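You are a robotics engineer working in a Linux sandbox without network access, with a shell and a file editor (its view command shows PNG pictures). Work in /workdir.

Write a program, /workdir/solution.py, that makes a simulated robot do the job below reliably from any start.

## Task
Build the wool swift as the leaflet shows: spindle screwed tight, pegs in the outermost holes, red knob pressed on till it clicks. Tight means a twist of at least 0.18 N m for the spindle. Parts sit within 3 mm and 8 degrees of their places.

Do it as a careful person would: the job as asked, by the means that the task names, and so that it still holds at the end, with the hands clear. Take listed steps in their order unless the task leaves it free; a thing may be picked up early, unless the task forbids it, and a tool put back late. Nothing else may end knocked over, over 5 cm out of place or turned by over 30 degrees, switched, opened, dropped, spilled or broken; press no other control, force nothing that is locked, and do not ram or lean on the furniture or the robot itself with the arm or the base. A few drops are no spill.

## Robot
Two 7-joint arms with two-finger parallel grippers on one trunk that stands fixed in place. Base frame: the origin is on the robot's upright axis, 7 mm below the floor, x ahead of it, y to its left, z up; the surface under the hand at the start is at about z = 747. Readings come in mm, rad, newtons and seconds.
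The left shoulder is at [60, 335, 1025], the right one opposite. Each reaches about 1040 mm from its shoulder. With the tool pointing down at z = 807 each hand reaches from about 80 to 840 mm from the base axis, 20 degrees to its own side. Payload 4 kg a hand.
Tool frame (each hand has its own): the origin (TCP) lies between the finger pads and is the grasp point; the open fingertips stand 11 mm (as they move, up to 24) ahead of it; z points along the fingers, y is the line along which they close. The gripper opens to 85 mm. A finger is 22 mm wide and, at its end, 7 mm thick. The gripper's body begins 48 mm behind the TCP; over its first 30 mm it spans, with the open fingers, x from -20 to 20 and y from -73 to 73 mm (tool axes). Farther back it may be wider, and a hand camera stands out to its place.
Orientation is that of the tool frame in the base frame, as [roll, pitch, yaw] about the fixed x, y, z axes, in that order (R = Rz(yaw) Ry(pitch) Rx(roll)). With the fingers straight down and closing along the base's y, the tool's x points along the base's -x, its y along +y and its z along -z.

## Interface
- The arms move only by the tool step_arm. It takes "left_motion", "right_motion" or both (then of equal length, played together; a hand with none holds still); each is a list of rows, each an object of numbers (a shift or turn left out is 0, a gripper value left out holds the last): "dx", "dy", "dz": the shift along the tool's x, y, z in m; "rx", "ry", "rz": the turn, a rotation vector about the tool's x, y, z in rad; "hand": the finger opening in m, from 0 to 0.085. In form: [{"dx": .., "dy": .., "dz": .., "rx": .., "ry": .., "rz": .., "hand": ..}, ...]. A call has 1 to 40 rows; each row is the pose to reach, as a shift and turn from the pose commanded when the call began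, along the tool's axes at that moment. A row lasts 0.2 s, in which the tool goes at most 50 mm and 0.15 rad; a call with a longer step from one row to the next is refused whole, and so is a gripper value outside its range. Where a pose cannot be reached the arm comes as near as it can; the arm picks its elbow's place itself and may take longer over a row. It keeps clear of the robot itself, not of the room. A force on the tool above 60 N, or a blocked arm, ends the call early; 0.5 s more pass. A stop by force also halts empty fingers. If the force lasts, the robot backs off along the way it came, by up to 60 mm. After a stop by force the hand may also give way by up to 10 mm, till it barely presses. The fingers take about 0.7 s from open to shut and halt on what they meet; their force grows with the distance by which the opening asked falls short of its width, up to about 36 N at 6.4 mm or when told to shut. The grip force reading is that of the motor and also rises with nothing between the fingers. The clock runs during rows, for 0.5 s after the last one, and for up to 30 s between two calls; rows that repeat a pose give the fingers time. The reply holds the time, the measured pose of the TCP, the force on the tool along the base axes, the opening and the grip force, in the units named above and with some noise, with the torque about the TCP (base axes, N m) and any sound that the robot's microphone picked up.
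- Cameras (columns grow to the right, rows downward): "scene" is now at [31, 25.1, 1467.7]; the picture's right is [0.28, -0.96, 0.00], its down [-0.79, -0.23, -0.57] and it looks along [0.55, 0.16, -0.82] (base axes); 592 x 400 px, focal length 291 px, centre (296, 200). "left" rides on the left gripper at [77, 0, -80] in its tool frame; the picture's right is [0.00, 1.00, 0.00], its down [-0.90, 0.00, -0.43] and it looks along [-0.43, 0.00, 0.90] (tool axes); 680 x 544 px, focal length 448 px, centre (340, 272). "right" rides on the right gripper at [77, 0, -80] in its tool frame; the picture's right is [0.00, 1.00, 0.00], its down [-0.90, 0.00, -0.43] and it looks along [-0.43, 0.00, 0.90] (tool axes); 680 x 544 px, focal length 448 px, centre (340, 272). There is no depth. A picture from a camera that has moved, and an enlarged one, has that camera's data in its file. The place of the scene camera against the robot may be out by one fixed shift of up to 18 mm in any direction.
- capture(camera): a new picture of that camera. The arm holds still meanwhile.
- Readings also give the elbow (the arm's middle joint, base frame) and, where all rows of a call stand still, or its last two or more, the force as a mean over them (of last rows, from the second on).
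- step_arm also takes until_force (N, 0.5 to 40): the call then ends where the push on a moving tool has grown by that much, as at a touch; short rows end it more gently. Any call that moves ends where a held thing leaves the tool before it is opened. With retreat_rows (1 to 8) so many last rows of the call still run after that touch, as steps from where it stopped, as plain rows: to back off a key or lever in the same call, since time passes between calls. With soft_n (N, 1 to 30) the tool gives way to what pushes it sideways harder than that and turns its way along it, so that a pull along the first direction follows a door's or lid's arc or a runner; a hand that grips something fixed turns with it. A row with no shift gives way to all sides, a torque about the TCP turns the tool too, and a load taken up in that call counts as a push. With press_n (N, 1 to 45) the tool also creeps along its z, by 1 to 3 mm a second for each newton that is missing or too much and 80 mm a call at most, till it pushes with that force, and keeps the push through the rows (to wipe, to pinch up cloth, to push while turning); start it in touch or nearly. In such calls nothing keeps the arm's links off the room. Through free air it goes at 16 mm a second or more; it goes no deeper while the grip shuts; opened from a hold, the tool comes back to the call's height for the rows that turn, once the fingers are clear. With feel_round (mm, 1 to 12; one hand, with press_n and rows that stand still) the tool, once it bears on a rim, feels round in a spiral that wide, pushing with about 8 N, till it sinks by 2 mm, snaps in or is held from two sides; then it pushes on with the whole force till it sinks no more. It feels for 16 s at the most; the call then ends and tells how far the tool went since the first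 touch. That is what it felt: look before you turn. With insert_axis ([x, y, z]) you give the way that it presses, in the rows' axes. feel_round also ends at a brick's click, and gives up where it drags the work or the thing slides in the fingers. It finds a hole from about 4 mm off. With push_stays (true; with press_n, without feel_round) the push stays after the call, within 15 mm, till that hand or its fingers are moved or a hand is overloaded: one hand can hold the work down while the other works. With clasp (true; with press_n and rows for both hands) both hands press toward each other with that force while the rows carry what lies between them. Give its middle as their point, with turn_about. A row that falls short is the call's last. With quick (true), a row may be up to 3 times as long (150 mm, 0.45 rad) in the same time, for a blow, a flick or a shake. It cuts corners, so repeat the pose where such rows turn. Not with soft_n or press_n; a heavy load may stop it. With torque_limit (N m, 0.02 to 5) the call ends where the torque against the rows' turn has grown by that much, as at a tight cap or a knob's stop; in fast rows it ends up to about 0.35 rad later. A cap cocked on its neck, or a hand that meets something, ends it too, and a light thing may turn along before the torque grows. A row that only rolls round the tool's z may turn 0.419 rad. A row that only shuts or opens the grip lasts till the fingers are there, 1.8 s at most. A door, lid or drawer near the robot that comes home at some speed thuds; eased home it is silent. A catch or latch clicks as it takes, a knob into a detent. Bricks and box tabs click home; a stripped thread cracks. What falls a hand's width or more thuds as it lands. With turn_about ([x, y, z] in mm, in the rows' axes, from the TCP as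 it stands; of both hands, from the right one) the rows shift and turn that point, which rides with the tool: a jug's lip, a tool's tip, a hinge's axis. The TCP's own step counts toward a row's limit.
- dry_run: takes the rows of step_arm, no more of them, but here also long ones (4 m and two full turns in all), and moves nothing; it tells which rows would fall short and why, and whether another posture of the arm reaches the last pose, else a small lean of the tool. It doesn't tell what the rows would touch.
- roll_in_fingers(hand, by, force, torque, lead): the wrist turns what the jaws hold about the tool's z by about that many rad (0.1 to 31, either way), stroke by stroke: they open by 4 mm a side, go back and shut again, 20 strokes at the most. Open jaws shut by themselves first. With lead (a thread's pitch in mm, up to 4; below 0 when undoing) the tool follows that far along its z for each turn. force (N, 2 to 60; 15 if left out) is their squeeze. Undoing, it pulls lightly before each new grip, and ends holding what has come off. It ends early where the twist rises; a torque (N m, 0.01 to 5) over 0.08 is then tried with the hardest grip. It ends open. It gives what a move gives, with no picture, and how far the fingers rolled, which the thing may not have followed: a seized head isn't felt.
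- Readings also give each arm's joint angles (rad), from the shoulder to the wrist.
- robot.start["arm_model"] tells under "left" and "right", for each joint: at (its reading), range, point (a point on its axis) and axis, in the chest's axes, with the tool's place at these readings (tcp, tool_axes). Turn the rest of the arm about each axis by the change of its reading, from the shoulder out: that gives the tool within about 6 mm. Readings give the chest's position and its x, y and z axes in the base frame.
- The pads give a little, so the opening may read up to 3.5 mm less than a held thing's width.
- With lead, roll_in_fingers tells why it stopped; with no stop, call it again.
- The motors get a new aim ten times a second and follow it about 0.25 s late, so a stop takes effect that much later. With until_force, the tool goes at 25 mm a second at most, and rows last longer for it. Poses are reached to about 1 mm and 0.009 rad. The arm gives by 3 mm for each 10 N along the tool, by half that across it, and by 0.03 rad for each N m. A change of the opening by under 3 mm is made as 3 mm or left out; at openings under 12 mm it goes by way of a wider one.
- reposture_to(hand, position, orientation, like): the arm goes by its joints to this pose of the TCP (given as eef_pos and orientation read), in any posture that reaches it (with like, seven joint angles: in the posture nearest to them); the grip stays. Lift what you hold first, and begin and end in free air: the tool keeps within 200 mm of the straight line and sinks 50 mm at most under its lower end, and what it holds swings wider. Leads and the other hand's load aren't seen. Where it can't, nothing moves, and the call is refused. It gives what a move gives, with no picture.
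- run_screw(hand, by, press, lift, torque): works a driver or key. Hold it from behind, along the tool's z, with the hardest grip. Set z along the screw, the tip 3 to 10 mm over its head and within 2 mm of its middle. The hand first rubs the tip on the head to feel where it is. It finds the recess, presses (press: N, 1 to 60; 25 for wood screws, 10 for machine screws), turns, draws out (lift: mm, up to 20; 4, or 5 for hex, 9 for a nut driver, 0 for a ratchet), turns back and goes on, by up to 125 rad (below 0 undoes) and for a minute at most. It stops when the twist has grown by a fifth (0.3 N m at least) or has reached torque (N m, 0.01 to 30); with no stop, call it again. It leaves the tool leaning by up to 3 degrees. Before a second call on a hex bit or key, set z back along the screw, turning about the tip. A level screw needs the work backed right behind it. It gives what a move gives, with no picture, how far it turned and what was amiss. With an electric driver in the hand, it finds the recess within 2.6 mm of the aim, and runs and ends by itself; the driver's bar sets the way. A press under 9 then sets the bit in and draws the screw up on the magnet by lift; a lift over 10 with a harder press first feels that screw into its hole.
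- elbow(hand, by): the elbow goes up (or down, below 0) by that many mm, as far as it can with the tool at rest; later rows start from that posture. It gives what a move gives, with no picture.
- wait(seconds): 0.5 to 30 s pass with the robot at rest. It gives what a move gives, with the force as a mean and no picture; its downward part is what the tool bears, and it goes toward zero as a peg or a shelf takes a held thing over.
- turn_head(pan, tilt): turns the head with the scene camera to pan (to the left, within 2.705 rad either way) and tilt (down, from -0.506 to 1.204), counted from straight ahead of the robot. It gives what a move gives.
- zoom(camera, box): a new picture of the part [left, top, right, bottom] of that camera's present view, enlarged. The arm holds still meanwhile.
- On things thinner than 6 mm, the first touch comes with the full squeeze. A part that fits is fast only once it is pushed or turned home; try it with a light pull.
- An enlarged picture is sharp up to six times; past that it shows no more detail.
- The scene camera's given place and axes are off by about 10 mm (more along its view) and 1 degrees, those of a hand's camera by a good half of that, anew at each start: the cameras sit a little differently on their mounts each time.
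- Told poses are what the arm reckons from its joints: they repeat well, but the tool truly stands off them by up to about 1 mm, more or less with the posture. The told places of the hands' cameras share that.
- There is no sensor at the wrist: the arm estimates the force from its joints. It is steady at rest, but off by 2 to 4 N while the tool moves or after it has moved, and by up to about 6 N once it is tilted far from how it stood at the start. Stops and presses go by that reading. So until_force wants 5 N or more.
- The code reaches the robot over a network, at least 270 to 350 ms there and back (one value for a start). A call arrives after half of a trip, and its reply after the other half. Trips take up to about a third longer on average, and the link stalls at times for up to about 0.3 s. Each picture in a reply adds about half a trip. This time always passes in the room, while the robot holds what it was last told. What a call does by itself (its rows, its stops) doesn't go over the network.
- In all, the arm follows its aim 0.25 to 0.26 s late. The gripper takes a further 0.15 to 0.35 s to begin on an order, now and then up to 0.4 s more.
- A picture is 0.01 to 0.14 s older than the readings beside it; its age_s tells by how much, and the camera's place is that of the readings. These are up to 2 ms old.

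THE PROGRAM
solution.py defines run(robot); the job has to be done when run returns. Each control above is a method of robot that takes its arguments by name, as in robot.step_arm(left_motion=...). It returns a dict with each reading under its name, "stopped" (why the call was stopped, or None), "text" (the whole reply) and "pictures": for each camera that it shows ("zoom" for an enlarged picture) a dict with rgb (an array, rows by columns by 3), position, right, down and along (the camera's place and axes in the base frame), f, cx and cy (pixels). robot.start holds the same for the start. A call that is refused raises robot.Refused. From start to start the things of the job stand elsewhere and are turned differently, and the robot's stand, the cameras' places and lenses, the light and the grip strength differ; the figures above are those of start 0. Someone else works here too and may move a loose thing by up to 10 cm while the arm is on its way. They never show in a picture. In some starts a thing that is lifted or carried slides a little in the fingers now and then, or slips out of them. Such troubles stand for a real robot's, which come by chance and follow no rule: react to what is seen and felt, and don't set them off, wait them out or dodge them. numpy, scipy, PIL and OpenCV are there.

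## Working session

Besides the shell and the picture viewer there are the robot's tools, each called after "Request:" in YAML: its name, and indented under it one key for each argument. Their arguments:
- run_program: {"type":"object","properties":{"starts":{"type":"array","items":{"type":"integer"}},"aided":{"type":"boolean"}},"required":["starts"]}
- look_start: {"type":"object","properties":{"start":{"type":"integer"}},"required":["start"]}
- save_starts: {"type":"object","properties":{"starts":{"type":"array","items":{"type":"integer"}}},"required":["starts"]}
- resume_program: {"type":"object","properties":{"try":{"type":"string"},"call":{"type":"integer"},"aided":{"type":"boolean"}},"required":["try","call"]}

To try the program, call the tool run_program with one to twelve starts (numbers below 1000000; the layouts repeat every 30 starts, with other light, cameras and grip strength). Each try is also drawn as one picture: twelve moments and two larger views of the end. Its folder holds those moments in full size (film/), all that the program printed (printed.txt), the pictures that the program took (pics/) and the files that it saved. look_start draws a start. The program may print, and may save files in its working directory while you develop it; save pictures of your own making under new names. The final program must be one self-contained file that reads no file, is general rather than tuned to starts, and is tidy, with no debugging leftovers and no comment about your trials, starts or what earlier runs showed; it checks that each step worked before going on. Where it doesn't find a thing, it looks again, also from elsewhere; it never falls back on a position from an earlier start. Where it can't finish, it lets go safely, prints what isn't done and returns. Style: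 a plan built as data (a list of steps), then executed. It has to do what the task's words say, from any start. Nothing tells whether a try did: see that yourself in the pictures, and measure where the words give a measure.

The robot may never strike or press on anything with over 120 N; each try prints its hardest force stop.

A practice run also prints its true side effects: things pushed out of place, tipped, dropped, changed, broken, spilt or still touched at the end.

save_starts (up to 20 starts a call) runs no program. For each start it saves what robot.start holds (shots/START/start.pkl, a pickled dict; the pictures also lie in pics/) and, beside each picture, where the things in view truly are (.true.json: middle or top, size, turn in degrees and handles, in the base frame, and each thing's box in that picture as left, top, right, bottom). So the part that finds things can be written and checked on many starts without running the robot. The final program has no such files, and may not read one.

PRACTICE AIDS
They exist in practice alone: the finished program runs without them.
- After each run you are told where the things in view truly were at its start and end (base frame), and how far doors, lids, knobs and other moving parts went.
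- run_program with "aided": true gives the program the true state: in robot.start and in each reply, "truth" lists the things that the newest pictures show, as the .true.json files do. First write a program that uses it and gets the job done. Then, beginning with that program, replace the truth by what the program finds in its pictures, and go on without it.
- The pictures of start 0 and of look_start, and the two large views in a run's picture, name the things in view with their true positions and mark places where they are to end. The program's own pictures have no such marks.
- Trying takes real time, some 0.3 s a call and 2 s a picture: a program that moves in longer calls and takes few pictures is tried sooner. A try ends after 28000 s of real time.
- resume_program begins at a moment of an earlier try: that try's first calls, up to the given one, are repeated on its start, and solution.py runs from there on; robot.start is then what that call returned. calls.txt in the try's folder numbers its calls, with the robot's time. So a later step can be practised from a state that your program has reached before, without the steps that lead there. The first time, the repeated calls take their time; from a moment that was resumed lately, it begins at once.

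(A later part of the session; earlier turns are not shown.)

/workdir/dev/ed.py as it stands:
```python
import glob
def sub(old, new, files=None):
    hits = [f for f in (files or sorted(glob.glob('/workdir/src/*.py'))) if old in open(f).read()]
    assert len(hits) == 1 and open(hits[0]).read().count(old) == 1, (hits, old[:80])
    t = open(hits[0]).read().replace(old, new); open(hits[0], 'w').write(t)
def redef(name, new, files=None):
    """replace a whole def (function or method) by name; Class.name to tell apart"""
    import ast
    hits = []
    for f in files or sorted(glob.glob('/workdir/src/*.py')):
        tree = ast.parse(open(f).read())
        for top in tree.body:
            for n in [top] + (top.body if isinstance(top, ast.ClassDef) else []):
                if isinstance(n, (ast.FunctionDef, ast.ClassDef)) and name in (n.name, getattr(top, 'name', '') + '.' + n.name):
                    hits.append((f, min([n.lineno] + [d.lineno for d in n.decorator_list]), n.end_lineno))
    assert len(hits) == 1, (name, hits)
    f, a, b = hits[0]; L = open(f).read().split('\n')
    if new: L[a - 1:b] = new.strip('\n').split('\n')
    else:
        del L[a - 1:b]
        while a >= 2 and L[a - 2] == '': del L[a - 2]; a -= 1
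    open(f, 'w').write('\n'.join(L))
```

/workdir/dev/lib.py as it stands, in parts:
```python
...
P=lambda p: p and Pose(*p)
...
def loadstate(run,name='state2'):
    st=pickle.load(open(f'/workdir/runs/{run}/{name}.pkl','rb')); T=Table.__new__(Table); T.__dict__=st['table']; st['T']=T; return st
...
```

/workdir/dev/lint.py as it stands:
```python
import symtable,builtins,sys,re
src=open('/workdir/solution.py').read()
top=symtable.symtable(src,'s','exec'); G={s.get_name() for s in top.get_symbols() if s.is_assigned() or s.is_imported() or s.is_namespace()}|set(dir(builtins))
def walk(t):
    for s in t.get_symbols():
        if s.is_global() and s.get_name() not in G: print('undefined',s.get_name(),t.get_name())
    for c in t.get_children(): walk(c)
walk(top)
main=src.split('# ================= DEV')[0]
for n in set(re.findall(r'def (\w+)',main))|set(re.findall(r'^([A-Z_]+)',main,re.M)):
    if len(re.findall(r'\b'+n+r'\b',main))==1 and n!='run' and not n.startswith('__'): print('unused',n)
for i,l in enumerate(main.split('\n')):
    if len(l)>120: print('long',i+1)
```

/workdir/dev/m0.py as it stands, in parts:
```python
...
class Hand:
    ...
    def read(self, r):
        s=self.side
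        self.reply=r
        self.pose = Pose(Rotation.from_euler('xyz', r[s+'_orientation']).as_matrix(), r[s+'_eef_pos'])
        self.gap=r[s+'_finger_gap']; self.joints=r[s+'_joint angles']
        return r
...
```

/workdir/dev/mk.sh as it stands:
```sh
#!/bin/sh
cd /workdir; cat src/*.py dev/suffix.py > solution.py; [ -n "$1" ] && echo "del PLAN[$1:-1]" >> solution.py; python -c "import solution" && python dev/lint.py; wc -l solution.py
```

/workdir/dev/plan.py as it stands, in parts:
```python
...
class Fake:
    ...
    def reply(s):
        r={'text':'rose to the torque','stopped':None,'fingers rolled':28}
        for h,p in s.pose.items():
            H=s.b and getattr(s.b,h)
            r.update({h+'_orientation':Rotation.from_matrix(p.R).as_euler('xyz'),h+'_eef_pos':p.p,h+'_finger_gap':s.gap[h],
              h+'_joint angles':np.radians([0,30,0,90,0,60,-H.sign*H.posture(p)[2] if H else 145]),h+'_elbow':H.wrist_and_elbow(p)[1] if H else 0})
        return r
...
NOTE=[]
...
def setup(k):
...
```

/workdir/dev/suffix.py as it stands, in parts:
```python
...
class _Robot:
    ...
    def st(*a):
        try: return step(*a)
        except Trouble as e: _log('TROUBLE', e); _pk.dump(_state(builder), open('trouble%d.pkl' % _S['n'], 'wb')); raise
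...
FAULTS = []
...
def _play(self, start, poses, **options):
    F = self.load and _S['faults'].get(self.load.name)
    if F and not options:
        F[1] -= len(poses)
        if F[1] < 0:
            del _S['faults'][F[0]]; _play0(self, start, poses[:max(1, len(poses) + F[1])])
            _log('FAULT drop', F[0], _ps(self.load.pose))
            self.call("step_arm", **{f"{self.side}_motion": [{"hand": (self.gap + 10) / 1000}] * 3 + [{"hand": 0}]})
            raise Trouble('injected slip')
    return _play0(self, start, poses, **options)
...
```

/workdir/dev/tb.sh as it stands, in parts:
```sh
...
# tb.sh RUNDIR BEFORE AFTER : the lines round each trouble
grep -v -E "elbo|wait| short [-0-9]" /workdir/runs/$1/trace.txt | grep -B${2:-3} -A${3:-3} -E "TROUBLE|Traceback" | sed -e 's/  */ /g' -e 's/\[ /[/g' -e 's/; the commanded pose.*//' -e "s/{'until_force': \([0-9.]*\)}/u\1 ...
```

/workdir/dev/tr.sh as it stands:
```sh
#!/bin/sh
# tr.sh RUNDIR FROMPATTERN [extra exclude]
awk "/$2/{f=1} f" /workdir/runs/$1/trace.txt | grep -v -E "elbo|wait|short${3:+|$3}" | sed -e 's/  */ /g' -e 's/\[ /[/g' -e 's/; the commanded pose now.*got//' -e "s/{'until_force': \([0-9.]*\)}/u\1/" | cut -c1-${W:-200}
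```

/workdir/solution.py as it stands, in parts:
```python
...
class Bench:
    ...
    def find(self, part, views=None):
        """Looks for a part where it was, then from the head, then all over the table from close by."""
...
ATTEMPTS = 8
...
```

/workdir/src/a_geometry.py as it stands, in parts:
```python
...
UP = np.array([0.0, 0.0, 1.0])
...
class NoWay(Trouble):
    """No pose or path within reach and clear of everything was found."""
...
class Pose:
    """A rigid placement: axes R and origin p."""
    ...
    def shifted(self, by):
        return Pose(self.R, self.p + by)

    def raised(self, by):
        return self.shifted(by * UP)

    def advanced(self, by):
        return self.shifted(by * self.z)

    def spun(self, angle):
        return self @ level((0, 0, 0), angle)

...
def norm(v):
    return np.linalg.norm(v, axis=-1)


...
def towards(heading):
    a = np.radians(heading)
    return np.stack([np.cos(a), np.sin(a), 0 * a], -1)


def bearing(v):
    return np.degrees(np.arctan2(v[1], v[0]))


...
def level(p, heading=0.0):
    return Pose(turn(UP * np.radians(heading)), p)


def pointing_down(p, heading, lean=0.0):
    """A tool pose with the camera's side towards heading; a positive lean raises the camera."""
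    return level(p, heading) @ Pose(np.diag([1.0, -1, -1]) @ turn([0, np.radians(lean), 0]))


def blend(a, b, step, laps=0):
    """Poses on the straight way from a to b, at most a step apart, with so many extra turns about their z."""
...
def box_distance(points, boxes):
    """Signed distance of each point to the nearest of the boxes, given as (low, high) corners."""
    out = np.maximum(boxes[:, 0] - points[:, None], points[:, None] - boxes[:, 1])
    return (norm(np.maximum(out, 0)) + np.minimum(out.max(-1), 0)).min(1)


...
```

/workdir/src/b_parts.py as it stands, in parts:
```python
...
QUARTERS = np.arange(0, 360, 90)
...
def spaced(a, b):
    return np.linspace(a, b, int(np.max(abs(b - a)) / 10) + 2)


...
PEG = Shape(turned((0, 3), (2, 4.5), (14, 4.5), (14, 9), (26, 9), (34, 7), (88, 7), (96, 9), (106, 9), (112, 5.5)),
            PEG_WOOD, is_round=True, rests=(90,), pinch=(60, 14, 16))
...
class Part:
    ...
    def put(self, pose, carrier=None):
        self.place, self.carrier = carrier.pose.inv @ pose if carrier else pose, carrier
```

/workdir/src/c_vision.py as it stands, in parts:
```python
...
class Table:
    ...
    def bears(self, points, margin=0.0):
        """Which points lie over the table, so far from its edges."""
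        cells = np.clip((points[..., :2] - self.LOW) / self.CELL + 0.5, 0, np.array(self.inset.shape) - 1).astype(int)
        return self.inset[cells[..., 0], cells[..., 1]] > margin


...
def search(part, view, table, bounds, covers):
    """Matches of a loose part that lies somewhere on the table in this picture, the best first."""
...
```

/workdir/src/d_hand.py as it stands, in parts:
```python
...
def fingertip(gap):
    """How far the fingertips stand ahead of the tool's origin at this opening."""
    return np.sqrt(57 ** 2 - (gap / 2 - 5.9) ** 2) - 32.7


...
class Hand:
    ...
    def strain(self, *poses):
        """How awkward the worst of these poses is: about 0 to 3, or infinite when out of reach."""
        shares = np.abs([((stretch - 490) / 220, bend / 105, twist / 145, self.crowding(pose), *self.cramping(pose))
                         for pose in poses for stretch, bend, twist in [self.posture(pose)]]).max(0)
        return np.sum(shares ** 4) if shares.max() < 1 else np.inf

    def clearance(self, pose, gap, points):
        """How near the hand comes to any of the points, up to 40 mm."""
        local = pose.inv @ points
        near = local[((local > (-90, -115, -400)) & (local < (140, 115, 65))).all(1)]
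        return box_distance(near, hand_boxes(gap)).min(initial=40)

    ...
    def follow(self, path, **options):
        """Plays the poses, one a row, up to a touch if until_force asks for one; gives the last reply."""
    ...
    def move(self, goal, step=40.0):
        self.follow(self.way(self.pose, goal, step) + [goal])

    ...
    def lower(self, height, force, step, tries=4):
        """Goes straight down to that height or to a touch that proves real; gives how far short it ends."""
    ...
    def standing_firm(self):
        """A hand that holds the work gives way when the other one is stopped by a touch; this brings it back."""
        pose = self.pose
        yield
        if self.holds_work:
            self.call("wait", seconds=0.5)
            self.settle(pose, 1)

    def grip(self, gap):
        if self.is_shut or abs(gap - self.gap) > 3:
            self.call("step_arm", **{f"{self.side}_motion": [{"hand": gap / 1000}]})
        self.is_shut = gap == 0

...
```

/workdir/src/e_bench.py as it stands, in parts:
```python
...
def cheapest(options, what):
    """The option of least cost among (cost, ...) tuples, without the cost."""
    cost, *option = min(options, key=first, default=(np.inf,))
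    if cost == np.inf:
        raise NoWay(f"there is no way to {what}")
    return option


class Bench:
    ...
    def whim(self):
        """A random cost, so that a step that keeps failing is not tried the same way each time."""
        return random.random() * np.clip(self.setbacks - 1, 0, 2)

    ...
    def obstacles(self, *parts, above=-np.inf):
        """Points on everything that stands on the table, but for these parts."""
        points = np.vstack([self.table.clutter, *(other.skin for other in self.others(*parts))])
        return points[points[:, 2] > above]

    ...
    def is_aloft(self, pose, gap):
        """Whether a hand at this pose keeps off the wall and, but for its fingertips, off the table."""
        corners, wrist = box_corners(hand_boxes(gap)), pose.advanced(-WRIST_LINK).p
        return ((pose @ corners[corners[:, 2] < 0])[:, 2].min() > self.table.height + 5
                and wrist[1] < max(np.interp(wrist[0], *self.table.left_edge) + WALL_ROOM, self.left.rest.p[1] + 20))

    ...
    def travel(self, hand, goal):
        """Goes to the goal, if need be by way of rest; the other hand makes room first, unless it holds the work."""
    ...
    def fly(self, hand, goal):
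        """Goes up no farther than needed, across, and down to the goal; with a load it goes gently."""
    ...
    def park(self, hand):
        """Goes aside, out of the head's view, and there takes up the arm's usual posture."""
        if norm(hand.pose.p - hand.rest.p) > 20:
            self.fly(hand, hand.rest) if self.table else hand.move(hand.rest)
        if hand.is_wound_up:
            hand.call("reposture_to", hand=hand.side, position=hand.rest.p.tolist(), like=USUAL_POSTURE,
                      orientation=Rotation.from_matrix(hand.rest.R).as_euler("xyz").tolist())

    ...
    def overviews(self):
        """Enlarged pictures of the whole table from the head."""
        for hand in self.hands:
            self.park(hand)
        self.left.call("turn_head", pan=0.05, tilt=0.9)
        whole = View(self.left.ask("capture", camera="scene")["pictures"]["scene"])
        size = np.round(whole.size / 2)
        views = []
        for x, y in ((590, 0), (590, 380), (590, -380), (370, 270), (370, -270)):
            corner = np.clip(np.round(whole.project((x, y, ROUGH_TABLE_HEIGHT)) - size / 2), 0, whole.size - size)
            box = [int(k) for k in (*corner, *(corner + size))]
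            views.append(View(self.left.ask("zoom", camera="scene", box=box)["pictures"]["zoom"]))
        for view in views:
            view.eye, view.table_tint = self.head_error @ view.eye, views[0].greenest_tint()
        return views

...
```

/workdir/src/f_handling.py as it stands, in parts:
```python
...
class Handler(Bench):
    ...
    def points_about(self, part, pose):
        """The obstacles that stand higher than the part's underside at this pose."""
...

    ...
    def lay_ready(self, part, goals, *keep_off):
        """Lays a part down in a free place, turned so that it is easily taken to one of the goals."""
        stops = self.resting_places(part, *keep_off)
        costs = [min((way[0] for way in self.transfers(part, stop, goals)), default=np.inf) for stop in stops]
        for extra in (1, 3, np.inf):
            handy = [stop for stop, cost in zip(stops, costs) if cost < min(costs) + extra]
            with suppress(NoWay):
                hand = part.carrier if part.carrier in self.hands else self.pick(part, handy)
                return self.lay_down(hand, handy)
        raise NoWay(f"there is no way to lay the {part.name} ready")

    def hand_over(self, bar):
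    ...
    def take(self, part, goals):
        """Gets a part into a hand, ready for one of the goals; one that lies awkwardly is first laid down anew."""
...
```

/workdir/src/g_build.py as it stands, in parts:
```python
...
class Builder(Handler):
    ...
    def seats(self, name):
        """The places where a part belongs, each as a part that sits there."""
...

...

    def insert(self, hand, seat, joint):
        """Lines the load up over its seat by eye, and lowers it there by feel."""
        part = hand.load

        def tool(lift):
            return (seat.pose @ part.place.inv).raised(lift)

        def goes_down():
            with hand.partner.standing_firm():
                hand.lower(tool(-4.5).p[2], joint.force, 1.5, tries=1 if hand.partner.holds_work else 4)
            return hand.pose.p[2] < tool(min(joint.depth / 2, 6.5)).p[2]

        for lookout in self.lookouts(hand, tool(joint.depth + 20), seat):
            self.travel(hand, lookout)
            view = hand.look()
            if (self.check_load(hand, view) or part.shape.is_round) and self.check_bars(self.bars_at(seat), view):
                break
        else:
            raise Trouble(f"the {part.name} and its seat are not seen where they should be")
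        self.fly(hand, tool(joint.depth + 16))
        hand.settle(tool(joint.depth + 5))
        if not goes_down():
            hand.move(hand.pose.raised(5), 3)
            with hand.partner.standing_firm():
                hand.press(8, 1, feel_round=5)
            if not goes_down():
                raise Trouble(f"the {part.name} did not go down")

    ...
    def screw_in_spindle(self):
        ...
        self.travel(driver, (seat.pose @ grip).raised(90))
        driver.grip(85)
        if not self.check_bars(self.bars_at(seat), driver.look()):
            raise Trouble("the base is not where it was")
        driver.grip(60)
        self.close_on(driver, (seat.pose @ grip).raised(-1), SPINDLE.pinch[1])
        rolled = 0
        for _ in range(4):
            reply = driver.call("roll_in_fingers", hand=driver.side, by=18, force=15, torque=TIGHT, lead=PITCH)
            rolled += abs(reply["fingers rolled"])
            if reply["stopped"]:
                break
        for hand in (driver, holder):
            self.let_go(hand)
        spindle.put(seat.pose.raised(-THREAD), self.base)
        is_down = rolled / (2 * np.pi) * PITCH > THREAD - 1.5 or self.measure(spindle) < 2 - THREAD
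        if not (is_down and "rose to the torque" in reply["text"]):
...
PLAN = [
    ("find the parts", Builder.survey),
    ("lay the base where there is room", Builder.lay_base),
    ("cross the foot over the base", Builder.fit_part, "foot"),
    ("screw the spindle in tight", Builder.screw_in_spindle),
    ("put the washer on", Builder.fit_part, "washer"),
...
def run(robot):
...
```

```bash
cd /workdir && export W=140; f() { grep -v -E "elbo|wait| short [-0-9]|turn r" runs/$1/trace.txt | grep -B$3 -A$4 -E "TROUBLE.*($2)" | sed -e 's/  */ /g' -e 's/\[ /[/g' -e 's/; the commanded pose.*//' -e "s/{'until_force': \([0-9.]*\)}/u\1/" | cut -c1-$W; }; f 038_start2 "not seen" 8 2; echo; f 038_start27 "not seen" 7 0; echo;  f 038_start7 "go down" 8 0; echo; f 038_start19 "foot is not" 2 0; grep "examine knob" runs/038_start28/trace.txt | head -1; grep -E "examine peg [34]" runs/038_start7/trace.txt | tail -2; grep FAULT runs/038_start19/trace.txt
```

```text
407 1072 step l [387.8, 165.4, 820.7] F [2.7, -0.4, -0.3] g 30.0 
408 1074 insert peg 1
411 1084 see peg 1 HELD ok 0.86 [524.2 -138.1 800.3] h-91.4 t2.2 d [-2.4 -0.2 36.3] [0.1 -2.2 -0. ] ERR [0.4 -0.1 -5.7]
411 1084 see lower arm ok 0.99 [452.8 46.2 799.5] h118.2 t0.1 d [0.4 -0.2 -0. ] [0.2 0.1 -0.1] ERR [0.8 0.1 0.5]
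418 1097 step r [551.0, -139.1, 910.2] F [-0.3, -1.4, 0.9] g 17.3 u9 ["stopped in row 14 (right hand): touch
421 1100 inserted [551. -139.1 910.2] h-1.9 t2.4 [0.9 4.4]
427 1112 see lower arm ok 1.00 [452.5 46.2 799.5] h118.3 t0.2 d [-0.3 0.1 -0. ] [-0.3 -0.1 0.1] ERR [-0.5 0.2 0.5]
427 1112 see peg 1 FAIL 0.00 [552.1 -138.6 809.8] h-91.8 t0.0 d [0. 0. 7.5] [-0. 0. 0.] 
427 1112 TROUBLE the peg 1 is not seen in its place
437 1135 examine peg 1 [552.1 -138.6 752.5] True [553.5 -193.5 742.4] h-77.7 t89.8 ERR [0.7 -0.4 1.2] yaw -78 tilt 90
439 1138 see block ok 1.00 [514.8 -302.3 732.6] h-102.8 t0.0 d [0.4 0.3 0. ] [0. 0. -0.] ERR [-0.2 -0.3 -2.4]
--
543 1366 step l [387.6, 164.2, 820.4] F [2.0, 0.5, 2.5] g 30.0 
544 1368 insert peg 3
548 1382 see peg 3 HELD FAIL 0.49 [533.9 -131.1 805.6] h-136.8 t0.9 d [6.9 0.8 30.8] [-0.1 1.1 0. ] ERR [1.5 -1.3 11.5]
548 1382 see lower arm ok 0.98 [456.7 48.5 799.5] h119.8 t0.1 d [4.6 2.5 -0. ] [0.3 0.1 1.5] ERR [0.7 0.5 0.5]
553 1394 step r [560.5, -132.9, 866.5] F [-6.6, -4.0, 2.6] g 18.1 u9 
555 1396 inserted [560.5 -132.9 866.5] h-45.3 t0.6 [1.6 -3. ]
561 1408 see lower arm ok 1.00 [452.6 46.7 799.5] h118.2 t0.1 d [-4.1 -1.8 -0. ] [-0.2 -0.1 -1.7] ERR [0.6 -0.3 0.5]
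561 1408 see peg 3 FAIL 0.00 [551.8 -138.4 809.3] h-135.2 t0.0 d [0. 0. 7.5] [-0. 0. -0.] 
561 1408 TROUBLE the peg 3 is not seen in its place
568 1426 END cpu 86

756 1847 insert peg 4
758 1855 see peg 4 HELD ok 0.95 [361.7 -106.6 884.1] h-165.3 t78.7 d [0.5 0. 0.1] [-0. 0.2 -0. ] ERR [-0.3 -0.5 1.1]
758 1855 see upper arm ok 0.99 [395.5 147.9 816.5] h89.2 t0.7 d [-0.3 0.8 0.1] [-0.8 0. -0.1] ERR [0.4 1. -0.5]
764 1872 step r [396.2, -79.3, 885.8] F [-3.8, -0.6, 0.7] g 14.1 u9 ["stopped in row 14 (right hand): touch
768 1877 inserted [396.2 -79.3 885.8] h-64.0 t89.5 [1.4 4.5]
773 1887 see upper arm ok 0.83 [394.7 148.3 816.6] h88.6 t1.1 d [-0.8 0.4 0.1] [-0.4 0. -0.6] ERR [-0.3 2.4 -0.4]
773 1887 see peg 4 FAIL 0.00 [389.7 -61.6 829.7] h-165.8 t0.0 d [0. -0. 7.5] [-0. 0. -0.] 
773 1887 TROUBLE the peg 4 is not seen in its place

454 1109 step l [399.5, 151.3, 838.6] F [-0.6, -0.5, -0.1] g 52.8 u8 
455 1112 step l [399.5, 151.3, 838.7] F [-0.9, -0.7, 0.2] g 30.0 
456 1113 insert peg 2
458 1121 see peg 2 HELD ok 0.94 [515.1 -106.2 836.6] h-46.3 t1.3 d [3.2 0. 14.2] [-0. 1.4 -0. ] ERR [1.4 0.8 7.6]
458 1121 see lower arm ok 1.00 [440. 76.7 816.4] h-61.9 t0.0 d [0.5 0.2 -0. ] [-0. -0. -0.3] ERR [-0. -0.3 0.4]
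463 1130 step r [539.1, -108.2, 912.1] F [0.0, -2.4, -2.3] g 16.8 u9 ["stopped in row 11 (right hand): touch
470 1155 step r [540.7, -109.7, 920.9] F [-1.1, 1.0, 7.0] g 17.2 {'press_n': 8, 'feel_round': 5} ['the right tool went since the first touch
475 1163 step r [541.6, -111.1, 909.7] F [1.1, -2.0, 0.7] g 17.2 u9 ["stopped in row 12 (right hand): touch
480 1169 TROUBLE the peg 2 did not go down

227 532 inserted [490.4 53. 773.7] h-45.1 t0.8 [0.7 0.1]
233 544 see base FAIL 0.63 [531.6 19.6 747.8] h44.6 t0.0 d [2.5 5. 0.3] [0. 0. -0.4] ERR [2.6 4.6 1.8]
233 544 TROUBLE the foot is not seen in its place
374 992  examine knob [ 491.1 -288.7  759.9] True [ 492.2 -288.3  759.4] h36.1 t0.7 ERR [0.3 0.6 1.4] yaw -78 tilt 0
800 1816  examine peg 4 [584.3 -87.  769.4] True [ 560.1 -137.4  758.3] h154.3 t89.8 ERR [-0.6  0.   0.6] yaw 154 tilt 90
806 1825  examine peg 3 [537.3  18.  769.4] True [485.4  38.6 759.8] h68.0 t89.2 ERR [ 0.3 -0.4  1. ] yaw -112 tilt 90
361 986 FAULT drop washer [ 606.7 -345.5  878.8] h-79.4 t0.1
477 1247 FAULT drop knob [ 672.4 -332.9  884. ] h-79.0 t0.3
570 1460 FAULT drop peg 1 [ 506.3 -195.6  848.2] h-102.2 t0.1
641 1606 FAULT drop peg 2 [ 552.3 -263.   846.4] h-84.6 t0.1
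690 1706 FAULT drop peg 3 [ 523.1 -205.2  849.5] h-89.3 t0.6
```

```bash
cd /workdir && cat > dev/slides.py <<'E'
import re,glob,sys,numpy as np
n=0
for f in sorted(glob.glob('/workdir/runs/%s/trace.txt'%sys.argv[1])):
    fault=False
    for l in open(f):
        fault|='FAULT' in l
        m=re.search(r'see (.*) HELD (\w+) ([\d.]+) .* d \[(.*?)\] \[(.*?)\](.*)',l)
        if m and not fault:
            n+=1; d=np.array(m[4].split(),float); a=np.array(m[5].split(),float)
            if abs(d).max()>2.5 or abs(a).max()>4 or m[2]!='ok': print(f.split('/')[3],l.split()[0],m[1],m[2],m[3],d,a,m[6])
print(n)
E
python dev/slides.py '0[23]*' | sed 's/  */ /g' | tail -40
```

```text
021_start8 110 spindle FAIL 0.51 [-0.7 -0.2 1.8] [ 0.1 2.4 -0. ] ERR [ 7.1 -0.4 -2. ]
021_start8 112 spindle FAIL 0.42 [-0.1 -0.1 -0.5] [ 0.1 0.5 -0. ] ERR [ 3.5 0.6 -0.7]
023_start13 115 base ok 0.96 [0.1 0. 4.3] [ 0. -3.1 0.1] ERR [-1.1 -1.2 -0.3]
023_start13 133 foot FAIL 0.24 [7.7 0. 0.9] [ 0. 0.1 -0. ] ERR [ 5. -6.4 -0.9]
024_start13 188 foot FAIL 0.26 [1.1 0. 0. ] [ 0. -0.2 0. ] ERR [ 1.4 0.3 -0.1]
024_start13 210 spindle ok 0.72 [-3. -0.1 6.7] [0. 0.7 0. ] ERR [-3.8 2.9 -5.5]
024_start13 234 spindle ok 0.67 [ 5.7 0.2 -10.4] [-0. -0.5 -0. ] ERR [ 2. -2.7 3.3]
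024_start13 244 spindle FAIL 0.26 [2.3 0.1 9.5] [0. 8.3 0. ] ERR [-0.1 3.8 -5.2]
024_start8 98 foot ok 0.86 [81.8 0.8 0.6] [ 0.1 -0.4 0.3] ERR [ 0.8 0.4 -0.8]
024_start8 122 spindle ok 0.85 [-2.1 0. 3.8] [-0.1 1.7 0.1] ERR [ 5.8 -0.1 -1.6]
025_start13 181 foot FAIL 0.21 [50.4 -0. 15.6] [-0. -9.7 -0. ] 
025_start13 205 foot FAIL 0.27 [-2.4 -0. 8. ] [ 0. -7.5 -0. ] ERR [-1.4 0.7 -0.1]
025_start13 248 foot FAIL 0.23 [-0. 0.1 0.7] [-0. -1.9 0.1] ERR [ 0.2 -0.4 -0.9]
025_start2 98 foot FAIL 0.39 [4.7 0.5 4.5] [-0. -5. 0.5] ERR [ 6.6 1.6 -3.5]
025_start2 135 foot FAIL 0.29 [-20. 0.1 2.4] [-0. -6.5 0.1] ERR [-17. -4.5 -1.1]
025_start2 179 foot FAIL 0.39 [-0.1 0.2 2. ] [-0. -0.2 0.1] ERR [0.3 0.3 0.1]
025_start8 94 foot FAIL 0.25 [ 0.5 -0.2 0.4] [-0. 1.1 -0.2] ERR [0. 0.7 0.7]
025_start8 118 foot FAIL 0.25 [ 0.6 -0.1 0.5] [-0. 1. -0.1] ERR [-0.3 0.6 0.1]
025_start8 158 foot FAIL 0.26 [ 5.8 -0. -0.4] [ 0. -0.6 0. ] ERR [0.4 5.4 0.8]
026_start2 232 washer FAIL 0.42 [ 2.8 0. -3.6] [-0. 8.9 0. ] ERR [3.1 1. 5. ]
027_start21 109 foot ok 0.94 [-0.7 0. 5.8] [ 0. -3.9 -0.1] ERR [-1. -1.2 0.7]
027_start21 443 peg 4 ok 0.80 [-5.1 0.1 11.4] [-0. -0.1 -0. ] ERR [ -3.8 1.5 -10.2]
027_start6 271 washer FAIL 0.45 [ 0.9 -0. -1.2] [ 0. 8.7 -0. ] ERR [0.6 1.2 1.7]
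033_start13 103 foot ok 1.00 [-0.3 -0.1 4.3] [-0. -3.4 -0.1] ERR [0.3 0.2 0.6]
034_start3 194 washer FAIL 0.40 [ 2.7 0. -2. ] [-0. -0.1 0. ] ERR [3.3 3.1 4.1]
034_start9 272 upper arm FAIL 0.24 [-1.198e+02 1.000e-01 4.000e+00] [ 0. 0.7 -0. ] 
035_start14 169 washer FAIL 0.52 [ 2.9 0. -2.5] [ 0. -0.8 -0. ] ERR [4.4 1.7 3.2]
035_start17 265 washer FAIL 0.42 [ 2.4 0. -4.2] [-0. 8.9 0. ] ERR [1.9 1.2 3.6]
035_start18 191 washer FAIL 0.44 [ 4.7 -0. -6.8] [ 0. -0.5 0. ] ERR [3.6 2.9 6.5]
035_start4 193 washer FAIL 0.46 [ 2.6 -0.2 -3.8] [ 0. 8.8 -0. ] ERR [2.3 2. 4.8]
036_start54 242 washer FAIL 0.41 [ 2.4 -0.1 -4.2] [ 0. 8.6 -0. ] 
036_start54 269 lower arm ok 0.99 [-0. 0.2 3.7] [-0. -3.5 0.1] 
036_start57 212 washer FAIL 0.67 [ 1.2 0.1 -3. ] [-0. -8.5 0. ] 
036_start57 456 peg 4 ok 0.99 [ 1.8 -0.1 7.3] [ 0. 0.8 -0. ] 
037_start19 304 spindle ok 0.96 [-2.9 -0. 4.1] [-0. -0.4 0. ] ERR [ 0.1 -0.7 -1.7]
037_start19 387 lower arm ok 0.95 [-4.1 0.2 2.3] [-0. -1.5 -0. ] ERR [-0.2 -1.2 0.5]
037_start19 489 upper arm ok 0.97 [-4.1 0.2 2.8] [-0. -1.4 0. ] ERR [ 0.4 0.1 -0. ]
037_start21 234 washer FAIL 0.46 [ 2.9 0.2 -3.5] [-0. 8.8 -0. ] ERR [1.9 0.3 4.5]
037_start28 196 washer FAIL 0.46 [-5.1 -0.1 6.1] [-0. 0.3 -0. ] ERR [-2.6 -1.9 -3.8]
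354
```

```bash
cd /workdir && cat > tmp/e.py <<'E'
import sys; sys.path.insert(0,'dev')
from ed import *
sub('''        raise NoWay(f"there is no way to lay the {part.name} ready")
''','''        if not any(hand.is_shut for hand in self.hands):
            self.push_free(part)
        raise NoWay(f"the {part.name} could not be taken where it lay")

    def push_free(self, part):
        """Shoves a part, with the shut fingertips, out of a spot where the fingers cannot get round it."""
        skin, points = part.skin, self.points_about(part, part.pose)
        solid, flat, everything = KDTree(points), KDTree(points[:, :2]), np.vstack([points, skin])
        stances = [level((0, 0, 0), side).R @ pointing_down((0, 0, 0), 0, lean).spun(spin).R
                   for side in range(0, 360, 30) for lean in (0, 30, 50) for spin in QUARTERS]

        def options():
            for way, length in itertools.product(towards(part.pose.heading + np.arange(0, 360, 30)), (40, 80, 120)):
                rooms = [solid.query(skin + gone * way)[0].min() for gone in spaced(0, length)]
                if min(rooms) < min(rooms[0] - 1, 5) or not self.table.bears(part.middle + length * way, 60):
                    continue
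                line = part.middle - np.outer(range(0, 300, 3), way)
                start = np.r_[line[box_distance(part.pose.inv @ line, part.shape.boxes) > 16][0, :2], min(skin[:, 2])]
                gain = 400 / np.clip(flat.query((part.middle + length * way)[:2])[0], 1, 70) + length / 60
                for hand, R in itertools.product(self.hands, stances):
                    tool = Pose(R, start + (2 + abs(R[2, :2]) @ (8, 8)) * UP).advanced(-fingertip(0))
                    path = [tool.advanced(-80), tool, tool.shifted((length + 8) * way)]
                    cost = gain + hand.strain(*path) + self.whim()
                    if cost < np.inf and self.is_aloft(tool, 0):
                        room = min(hand.clearance(pose, 0, near) for a, b, near in zip(path, path[1:], (everything, points))
                                   for pose in blend(a, b, 20))
                        yield cost + (6 / room if room > 2 else np.inf), hand, path

        hand, (above, start, end) = cheapest(options(), f"get at the {part.name}")
        hand.grip(20)
        self.travel(hand, above)
        hand.grip(0)
        hand.follow(blend(above, start, 4) + blend(start, end, 3), until_force=10)
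        hand.move(hand.pose.advanced(-80), 10)
        hand.grip(20)
        part.put(part.pose.shifted(end.p - start.p))
''')
sub('''    def insert(self, hand, seat, joint):
        """Lines the load up over its seat by eye, and lowers it there by feel."""
        part = hand.load
''','''    def feel_tip(self, hand, seat, eye):
        """Touches a peg on the arm beside its hole, as one picture tells poorly how far it has slid in the fingers."""
        peg, arm = hand.load, seat.carrier
        spot = Pose(seat.pose.R, arm.pose @ (0.9 * seat.place.p[0], 0, arm.shape.size[2]))
        ray, tool = peg.pose.p - eye.p, spot @ peg.place.inv
        self.fly(hand, tool.raised(20))
        with hand.partner.standing_firm():
            hand.lower(tool.p[2] - 15, 6, 1.5, tries=2)
        peg.put(peg.pose.shifted((tool.p[2] - hand.pose.p[2]) / ray[2] * ray), hand)
        hand.move(hand.pose.raised(16), 8)

    def insert(self, hand, seat, joint):
        """Lines the load up over its seat by eye, and lowers it there by feel."""
        part, gripped = hand.load, hand.load.place
''')
sub('''        self.fly(hand, tool(joint.depth + 16))
''','''        if part.shape is PEG and norm(part.place.p - gripped.p) > 3 and view.eye.z[2] < -0.8:
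            self.feel_tip(hand, seat, view.eye)
        self.fly(hand, tool(joint.depth + 16))
''')
E
python tmp/e.py; sh dev/mk.sh; cat > tmp/v.py <<'E'
exec(open('/workdir/dev/plan.py').read().split("if __name__")[0])
def restore(run,name=None):
    name=name or sorted((os.path.basename(f)[:-4] for f in glob.glob(f'runs/{run}/trouble*')),key=lambda s:int(s[7:]))[-1]
    b=setup(int(run.split('start')[1])%30); st=loadstate(run,name); b.table=st['T']
    for n,(pl,c) in st['parts'].items(): b.parts[n].place=P(pl); b.parts[n].carrier=b.parts.get(c)
    return b
if __name__=='__main__':
  for run,name in(('038_start7','peg 3'),('038_start7','peg 4'),('038_start28','knob')):
    b=restore(run); p=b.parts[name]
    for k in range(3):
        t=time.process_time(); m=p.middle
        try: h=b.take(p,[s.pose for s in b.seats(name)]); print(name,'taken',h.side,NOTE); break
        except Trouble as e: print(name,e,m,p.middle,[(h.side,h.pose.p,h.pose.z) for h in b.hands if norm(h.pose.p-h.rest.p)>9],'%.0f'%(time.process_time()-t))
E
python tmp/v.py; grep -h -E "u?until_force': (9|6)\}" runs/036_start5[45]/trace.txt | head -0; W=120 dev/tr.sh 036_start57 "STEP push peg 4" "see (lower|upper)" | sed -n 6,14p
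```

```text
long 1258
1859 solution.py
peg 3 the peg 3 could not be taken where it lay [537.25  17.64 759.03] [492.76  35.65 759.03] [('right', array([562.28,   7.5 , 855.33]), array([ 0., -0., -1.]))] 25
peg 3 there is no way to get at the peg 3 [492.76  35.65 759.03] [492.76  35.65 759.03] [('right', array([562.28,   7.5 , 855.33]), array([ 0., -0., -1.]))] 92
peg 3 there is no way to get at the peg 3 [492.76  35.65 759.03] [492.76  35.65 759.03] [('right', array([562.28,   7.5 , 855.33]), array([ 0., -0., -1.]))] 96
peg 4 taken left []
knob there is no way to get at the knob [ 492.71 -288.09  769.04] [ 492.71 -288.09  769.04] [] 62
knob there is no way to get at the knob [ 492.71 -288.09  769.04] [ 492.71 -288.09  769.04] [] 58
knob there is no way to get at the knob [ 492.71 -288.09  769.04] [ 492.71 -288.09  769.04] [] 60
437 1172 step l [513.6, 148.5, 922.6] F [-1.3, 1.4, -1.8] g 85.2 ['stops so far: 1']
439 1174 step l [513.6, 148.5, 922.6] F [-1.4, 1.4, -1.8] g 52.0 ['stops so far: 1']
440 1176 step l [512.1, 147.0, 922.6] F [0.2, 2.0, -1.2] g 52.0 ['stops so far: 1']
441 1181 step l [512.3, 146.2, 832.2] F [-0.6, -0.4, 0.2] g 52.0 u8 ['stops so far: 1']
442 1182 step l [512.3, 147.2, 833.7] F [0.4, 1.1, -0.5] g 52.0 ['stops so far: 1']
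443 1184 step l [511.5, 147.1, 833.0] F [-0.6, 1.5, 0.5] g 30.0 ['stops so far: 1']
444 1190 step l [464.0, 248.4, 832.9] F [0.2, 1.6, 0.3] g 30.0 ['stops so far: 1']
445 1191 step l [453.3, 251.9, 833.1] F [0.1, 0.2, -2.0] g 30.0 ['stops so far: 1']
445 1191 pick peg 4
```

```bash
cd /workdir && cat > tmp/e.py <<'E'
import sys; sys.path.insert(0,'dev')
from ed import *
redef('Handler.push_free','''
    def shoves(self, part, points):
        """The ways in which a part can slide to a roomier spot: (cost, direction, length)."""
        solid, flat = KDTree(points), KDTree(points[:, :2])
        for way, length in itertools.product(towards(part.pose.heading + np.arange(0, 360, 30)), (40, 80, 120)):
            gaps = [solid.query(part.skin + gone * way)[0].min() for gone in spaced(0, length)]
            goal = part.middle + length * way
            before, after = flat.query([part.middle[:2], goal[:2]])[0]
            if min(gaps) > min(gaps[0] - 2, 5) and after > before + 10 and self.table.bears(goal, 60):
                yield 400 / min(after, 70) + length / 60, way, length

    def push_free(self, part):
        """Shoves a part, with the shut fingertips, out of a spot where the fingers cannot get round it."""
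        points, floor = self.points_about(part, part.pose), part.skin[:, 2].min()
        everything = np.vstack([points, part.skin])
        stances = [pointing_down((0, 0, 0), side, lean).spun(spin).R
                   for side in range(0, 360, 30) for lean in (15, 35, 55) for spin in QUARTERS]

        def is_clear(a, b, near):
            return all(self.left.clearance(pose, 0, near) > 2 for pose in [a, *blend(a, b, 15)])

        def options():
            for cost, way, length in sorted(self.shoves(part, points), key=first)[:10]:
                line = part.middle - np.outer(range(0, 300, 3), way)
                gaps = box_distance(part.pose.inv @ line, part.shape.boxes)
                for R, back, aside in itertools.product(stances, (16, 30), (0, 5, -5)):
                    tip = np.r_[line[gaps > back][0, :2], floor + 2 + 8 * abs(R[2, :2]).sum()] + aside * np.cross(way, UP)
                    start = Pose(R, tip).advanced(-fingertip(0))
                    above, end = start.advanced(-80), start.shifted((length + 8) * way)
                    if self.is_aloft(start, 0) and is_clear(start, above, everything) and is_clear(start, end, points):
                        for hand in self.hands:
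                            effort = hand.strain(above, start, end) + abs(aside) / 5 + back / 30 + self.whim()
                            yield cost + effort, hand, above, start, end

        hand, above, start, end = cheapest(options(), f"get at the {part.name}")
        hand.grip(20)
        self.travel(hand, above.advanced(-30))
        hand.grip(0)
        hand.follow(blend(hand.pose, start, 4) + blend(start, end, 3), until_force=10)
        hand.move(hand.pose.advanced(-110), 10)
        hand.grip(20)
        part.put(part.pose.shifted(end.p - start.p))
''')
E
python tmp/e.py; sh dev/mk.sh; python tmp/v.py
```

```text
long 1263
1868 solution.py
peg 3 there is no way to get at the peg 3 [537.25  17.64 759.03] [537.25  17.64 759.03] [] 16
peg 3 there is no way to get at the peg 3 [537.25  17.64 759.03] [537.25  17.64 759.03] [] 16
peg 3 there is no way to get at the peg 3 [537.25  17.64 759.03] [537.25  17.64 759.03] [] 15
peg 4 taken left []
knob there is no way to get at the knob [ 492.71 -288.09  769.04] [ 492.71 -288.09  769.04] [] 35
knob there is no way to get at the knob [ 492.71 -288.09  769.04] [ 492.71 -288.09  769.04] [] 37
knob there is no way to get at the knob [ 492.71 -288.09  769.04] [ 492.71 -288.09  769.04] [] 37
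```

```bash
cd /workdir && cat > tmp/v2.py <<'E'
exec(open('/workdir/tmp/v.py').read().split("if __name__==")[0])
for run,name in(('038_start7','peg 3'),('038_start28','knob')):
    b=restore(run); part=b.parts[name]; points=b.points_about(part,part.pose); floor=part.skin[:,2].min()
    print(name,part.middle,b.base.pose.p,b.base.pose.heading,b.lower_arm.pose.heading)
    st=[(side,lean,spin) for side in range(0, 360, 30) for lean in (15, 35, 55) for spin in QUARTERS]
    seen=set()
    for c,way,L in sorted(b.shoves(part,points),key=first):
        if round(bearing(way)) in seen: continue
        seen.add(round(bearing(way)))
        line = part.middle - np.outer(range(0, 300, 3), way); gaps = box_distance(part.pose.inv @ line, part.shape.boxes); R_=[]
        for s,back,aside in itertools.product(st,(16,30),(0,5,-5)):
            R=pointing_down((0,0,0),*s[:2]).spun(s[2]).R
            tip = np.r_[line[gaps > back][0, :2], floor + 2 + 8 * abs(R[2, :2]).sum()] + aside * np.cross(way, UP)
            a=Pose(R, tip).advanced(-fingertip(0)); cl=lambda p,q: b.left.clearance(p,0,q)
            r=(cl(a,part.skin),cl(a,points),min(cl(a.shifted(k*way),points) for k in (15,30,45,60)))
            R_.append((min(r),np.array(r),[int(k) for k in s],back,aside,b.is_aloft(a,0),[round(h.strain(a),1) for h in b.hands]))
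        print(' %.0f %d'%(bearing(way),L),*max(R_,key=first)[1:])
E
python tmp/v2.py | sed 's/np.float64//g'
```

```text
peg 3 [537.25  17.64 759.03] [438.95  77.19 749.41] 163.21794366554735 -152.3472878752084
 38 120 [ 7.95 11.01 -4.57] [210, 35, 0] 30 5 True [(1.5), inf]
 8 80 [ 1.26  5.96 -4.04] [210, 35, 0] 16 5 True [(1.4), inf]
 -52 40 [ 3.78 -5.04 -5.62] [150, 35, 270] 30 -5 True [inf, (1.9)]
 -22 120 [ 0.35 -8.68 -7.07] [180, 35, 90] 16 -5 True [(1.4), inf]
 68 80 [ 5.36  0.3  -4.69] [150, 35, 90] 16 -5 True [inf, (1.0)]
 -82 40 [ 1.99 -4.38 -4.78] [150, 35, 0] 16 -5 True [inf, (2.2)]
knob [ 492.71 -288.09  769.04] [437.95  47.97 739.89] 74.35566175977172 0.08424499123298299
 -114 80 [ 6.03 -5.79 -6.6 ] [150, 55, 0] 16 -5 True [inf, inf]
 -84 80 [24.9  -4.87 -5.96] [270, 35, 90] 30 5 True [inf, (0.7)]
 -54 80 [-5.61 -3.69 -2.55] [120, 55, 270] 16 5 True [inf, (0.9)]
 -144 120 [14.56 -3.54 -5.49] [120, 55, 0] 30 0 True [inf, inf]
 -24 120 [ 5.07 -5.6  -3.01] [90, 55, 0] 16 5 True [inf, inf]
 6 120 [25.15 11.12 -0.66] [60, 55, 0] 30 5 True [inf, inf]
 36 120 [22.31 16.25 -3.45] [60, 55, 90] 30 -5 True [inf, (0.5)]
 66 120 [30.87 33.17 -2.44] [60, 55, 0] 30 -5 True [inf, inf]
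 96 80 [31.17 40.    0.45] [90, 55, 90] 30 -5 True [inf, (0.3)]
 126 80 [21.77 25.62 -1.56] [90, 55, 90] 30 0 True [inf, (0.3)]
 156 120 [28.17 22.75  0.64] [120, 55, 90] 30 -5 True [inf, (1.1)]
 -174 120 [ 6.24 -1.66 -3.15] [90, 55, 0] 16 -5 True [inf, inf]
```

```bash
cd /workdir && cat > dev/mc.py <<'E'
"""moves the part of a step at random and sees whether the planner copes"""
exec(open('/workdir/dev/plan.py').read().split("if __name__")[0])
def trial(k):
    rng=np.random.default_rng(k+100); out=[]
    b0=setup(k)
    for (title,step,*a),name,n in zip(PLAN[1:7],('base','foot','spindle',None,'lower arm','upper arm'),(1,1,4,0,1,1)):
        for i in range(n):
            b=copy.deepcopy(b0); p=b.parts[name]; tree=KDTree(b.obstacles(p))
            for _ in range(300):
                c=level(p.middle); q=c.shifted(rng.uniform(40,100)*towards(rng.uniform(0,360))).spun(rng.uniform(-55,55))@c.inv@p.pose
                if tree.query(q@p.shape.skin)[0].min()>9 and b.table.bears(q@p.shape.skin,5).all(): break
            else: continue
            p.put(q); log=[]
            for t in range(2):
                try: step(b,*a); log.append('ok'); break
                except Trouble as e: log.append(str(e)[-38:])
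            out.append((name,log,k,p.middle.round()))
        step(b0,*a)
    return out
Fake.__deepcopy__=None
del Fake.__getattr__
for n in('wait','elbow','turn_head','roll_in_fingers','reposture_to'): setattr(Fake,n,lambda s,**k: s.reply())
del Fake.__deepcopy__
if __name__=='__main__':
    from multiprocessing import Pool
    from collections import Counter
    C=Counter()
    with Pool(2) as p:
        for out in p.imap_unordered(trial,range(30)):
            for name,log,k,m in out:
                C[name]+=1
                if log!=['ok']: print(k,name,m,log,flush=True)
    print(C)
E
export OMP_NUM_THREADS=1 OPENBLAS_NUM_THREADS=1; python dev/mc.py > tmp/mc.txt 2>&1; cat tmp/mc.txt
```

```text
Still running in the background as job /tmp/bash_jobs.1000/e46bfccac54d (pid 9173).
```

```bash
cd /workdir && cat tmp/mc.txt
```

```text
6 spindle [476. -41. 765.] ['there is no way to get at the spindle', 'there is no way to get at the spindle']
8 spindle [455. -15. 792.] ['pindle could not be taken where it lay', 'ok']
13 foot [874. 288. 748.] ['e foot could not be taken where it lay', 'e foot could not be taken where it lay']
15 lower arm [607. 316. 745.] ['here is no way to get at the lower arm', 'here is no way to get at the lower arm']
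17 spindle [470.  30. 798.] ['pindle could not be taken where it lay', 'ok']
28 spindle [440.  45. 788.] ['pindle could not be taken where it lay', 'ok']
Counter({'spindle': 120, 'base': 30, 'foot': 30, 'upper arm': 30, 'lower arm': 29})
```

```bash
cd /workdir && cat > tmp/e.py <<'E'
import sys; sys.path.insert(0,'dev')
from ed import *
sub('''                    tip = np.r_[line[gaps > back][0, :2], floor + 2 + 8 * abs(R[2, :2]).sum()] + aside * np.cross(way, UP)
                    start = Pose(R, tip).advanced(-fingertip(0))
''','''                    tip = np.r_[line[gaps > back][0, :2], floor + 2 + 8 * abs(R[2, :2]).sum()]
                    start = Pose(R, tip + aside * np.cross(way, UP)).advanced(-fingertip(0))
''')
t=open('dev/suffix.py').read()
t=t.replace('''[{"hand": (self.gap + 10) / 1000}] * 3 + [{"hand": 0}]''','''[{"hand": (self.gap + 14) / 1000}] * 4 + [{"hand": 0, "dz": -0.04 * (self.load.shape is PEG)}]''')
open('dev/suffix.py','w').write(t)
E
python tmp/e.py; sh dev/mk.sh 7; cat >> solution.py <<'E'
FAULTS[:] = ['base','foot','spindle','lower arm','upper arm']; ATTEMPTS=5
PLAN.insert(1, ("shove", lambda b: b.parts['spindle'].middle[0] > 600 and (b.push_free(b.parts['spindle']), b.find(b.parts['spindle']))))
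E
```

```text
1869 solution.py
```

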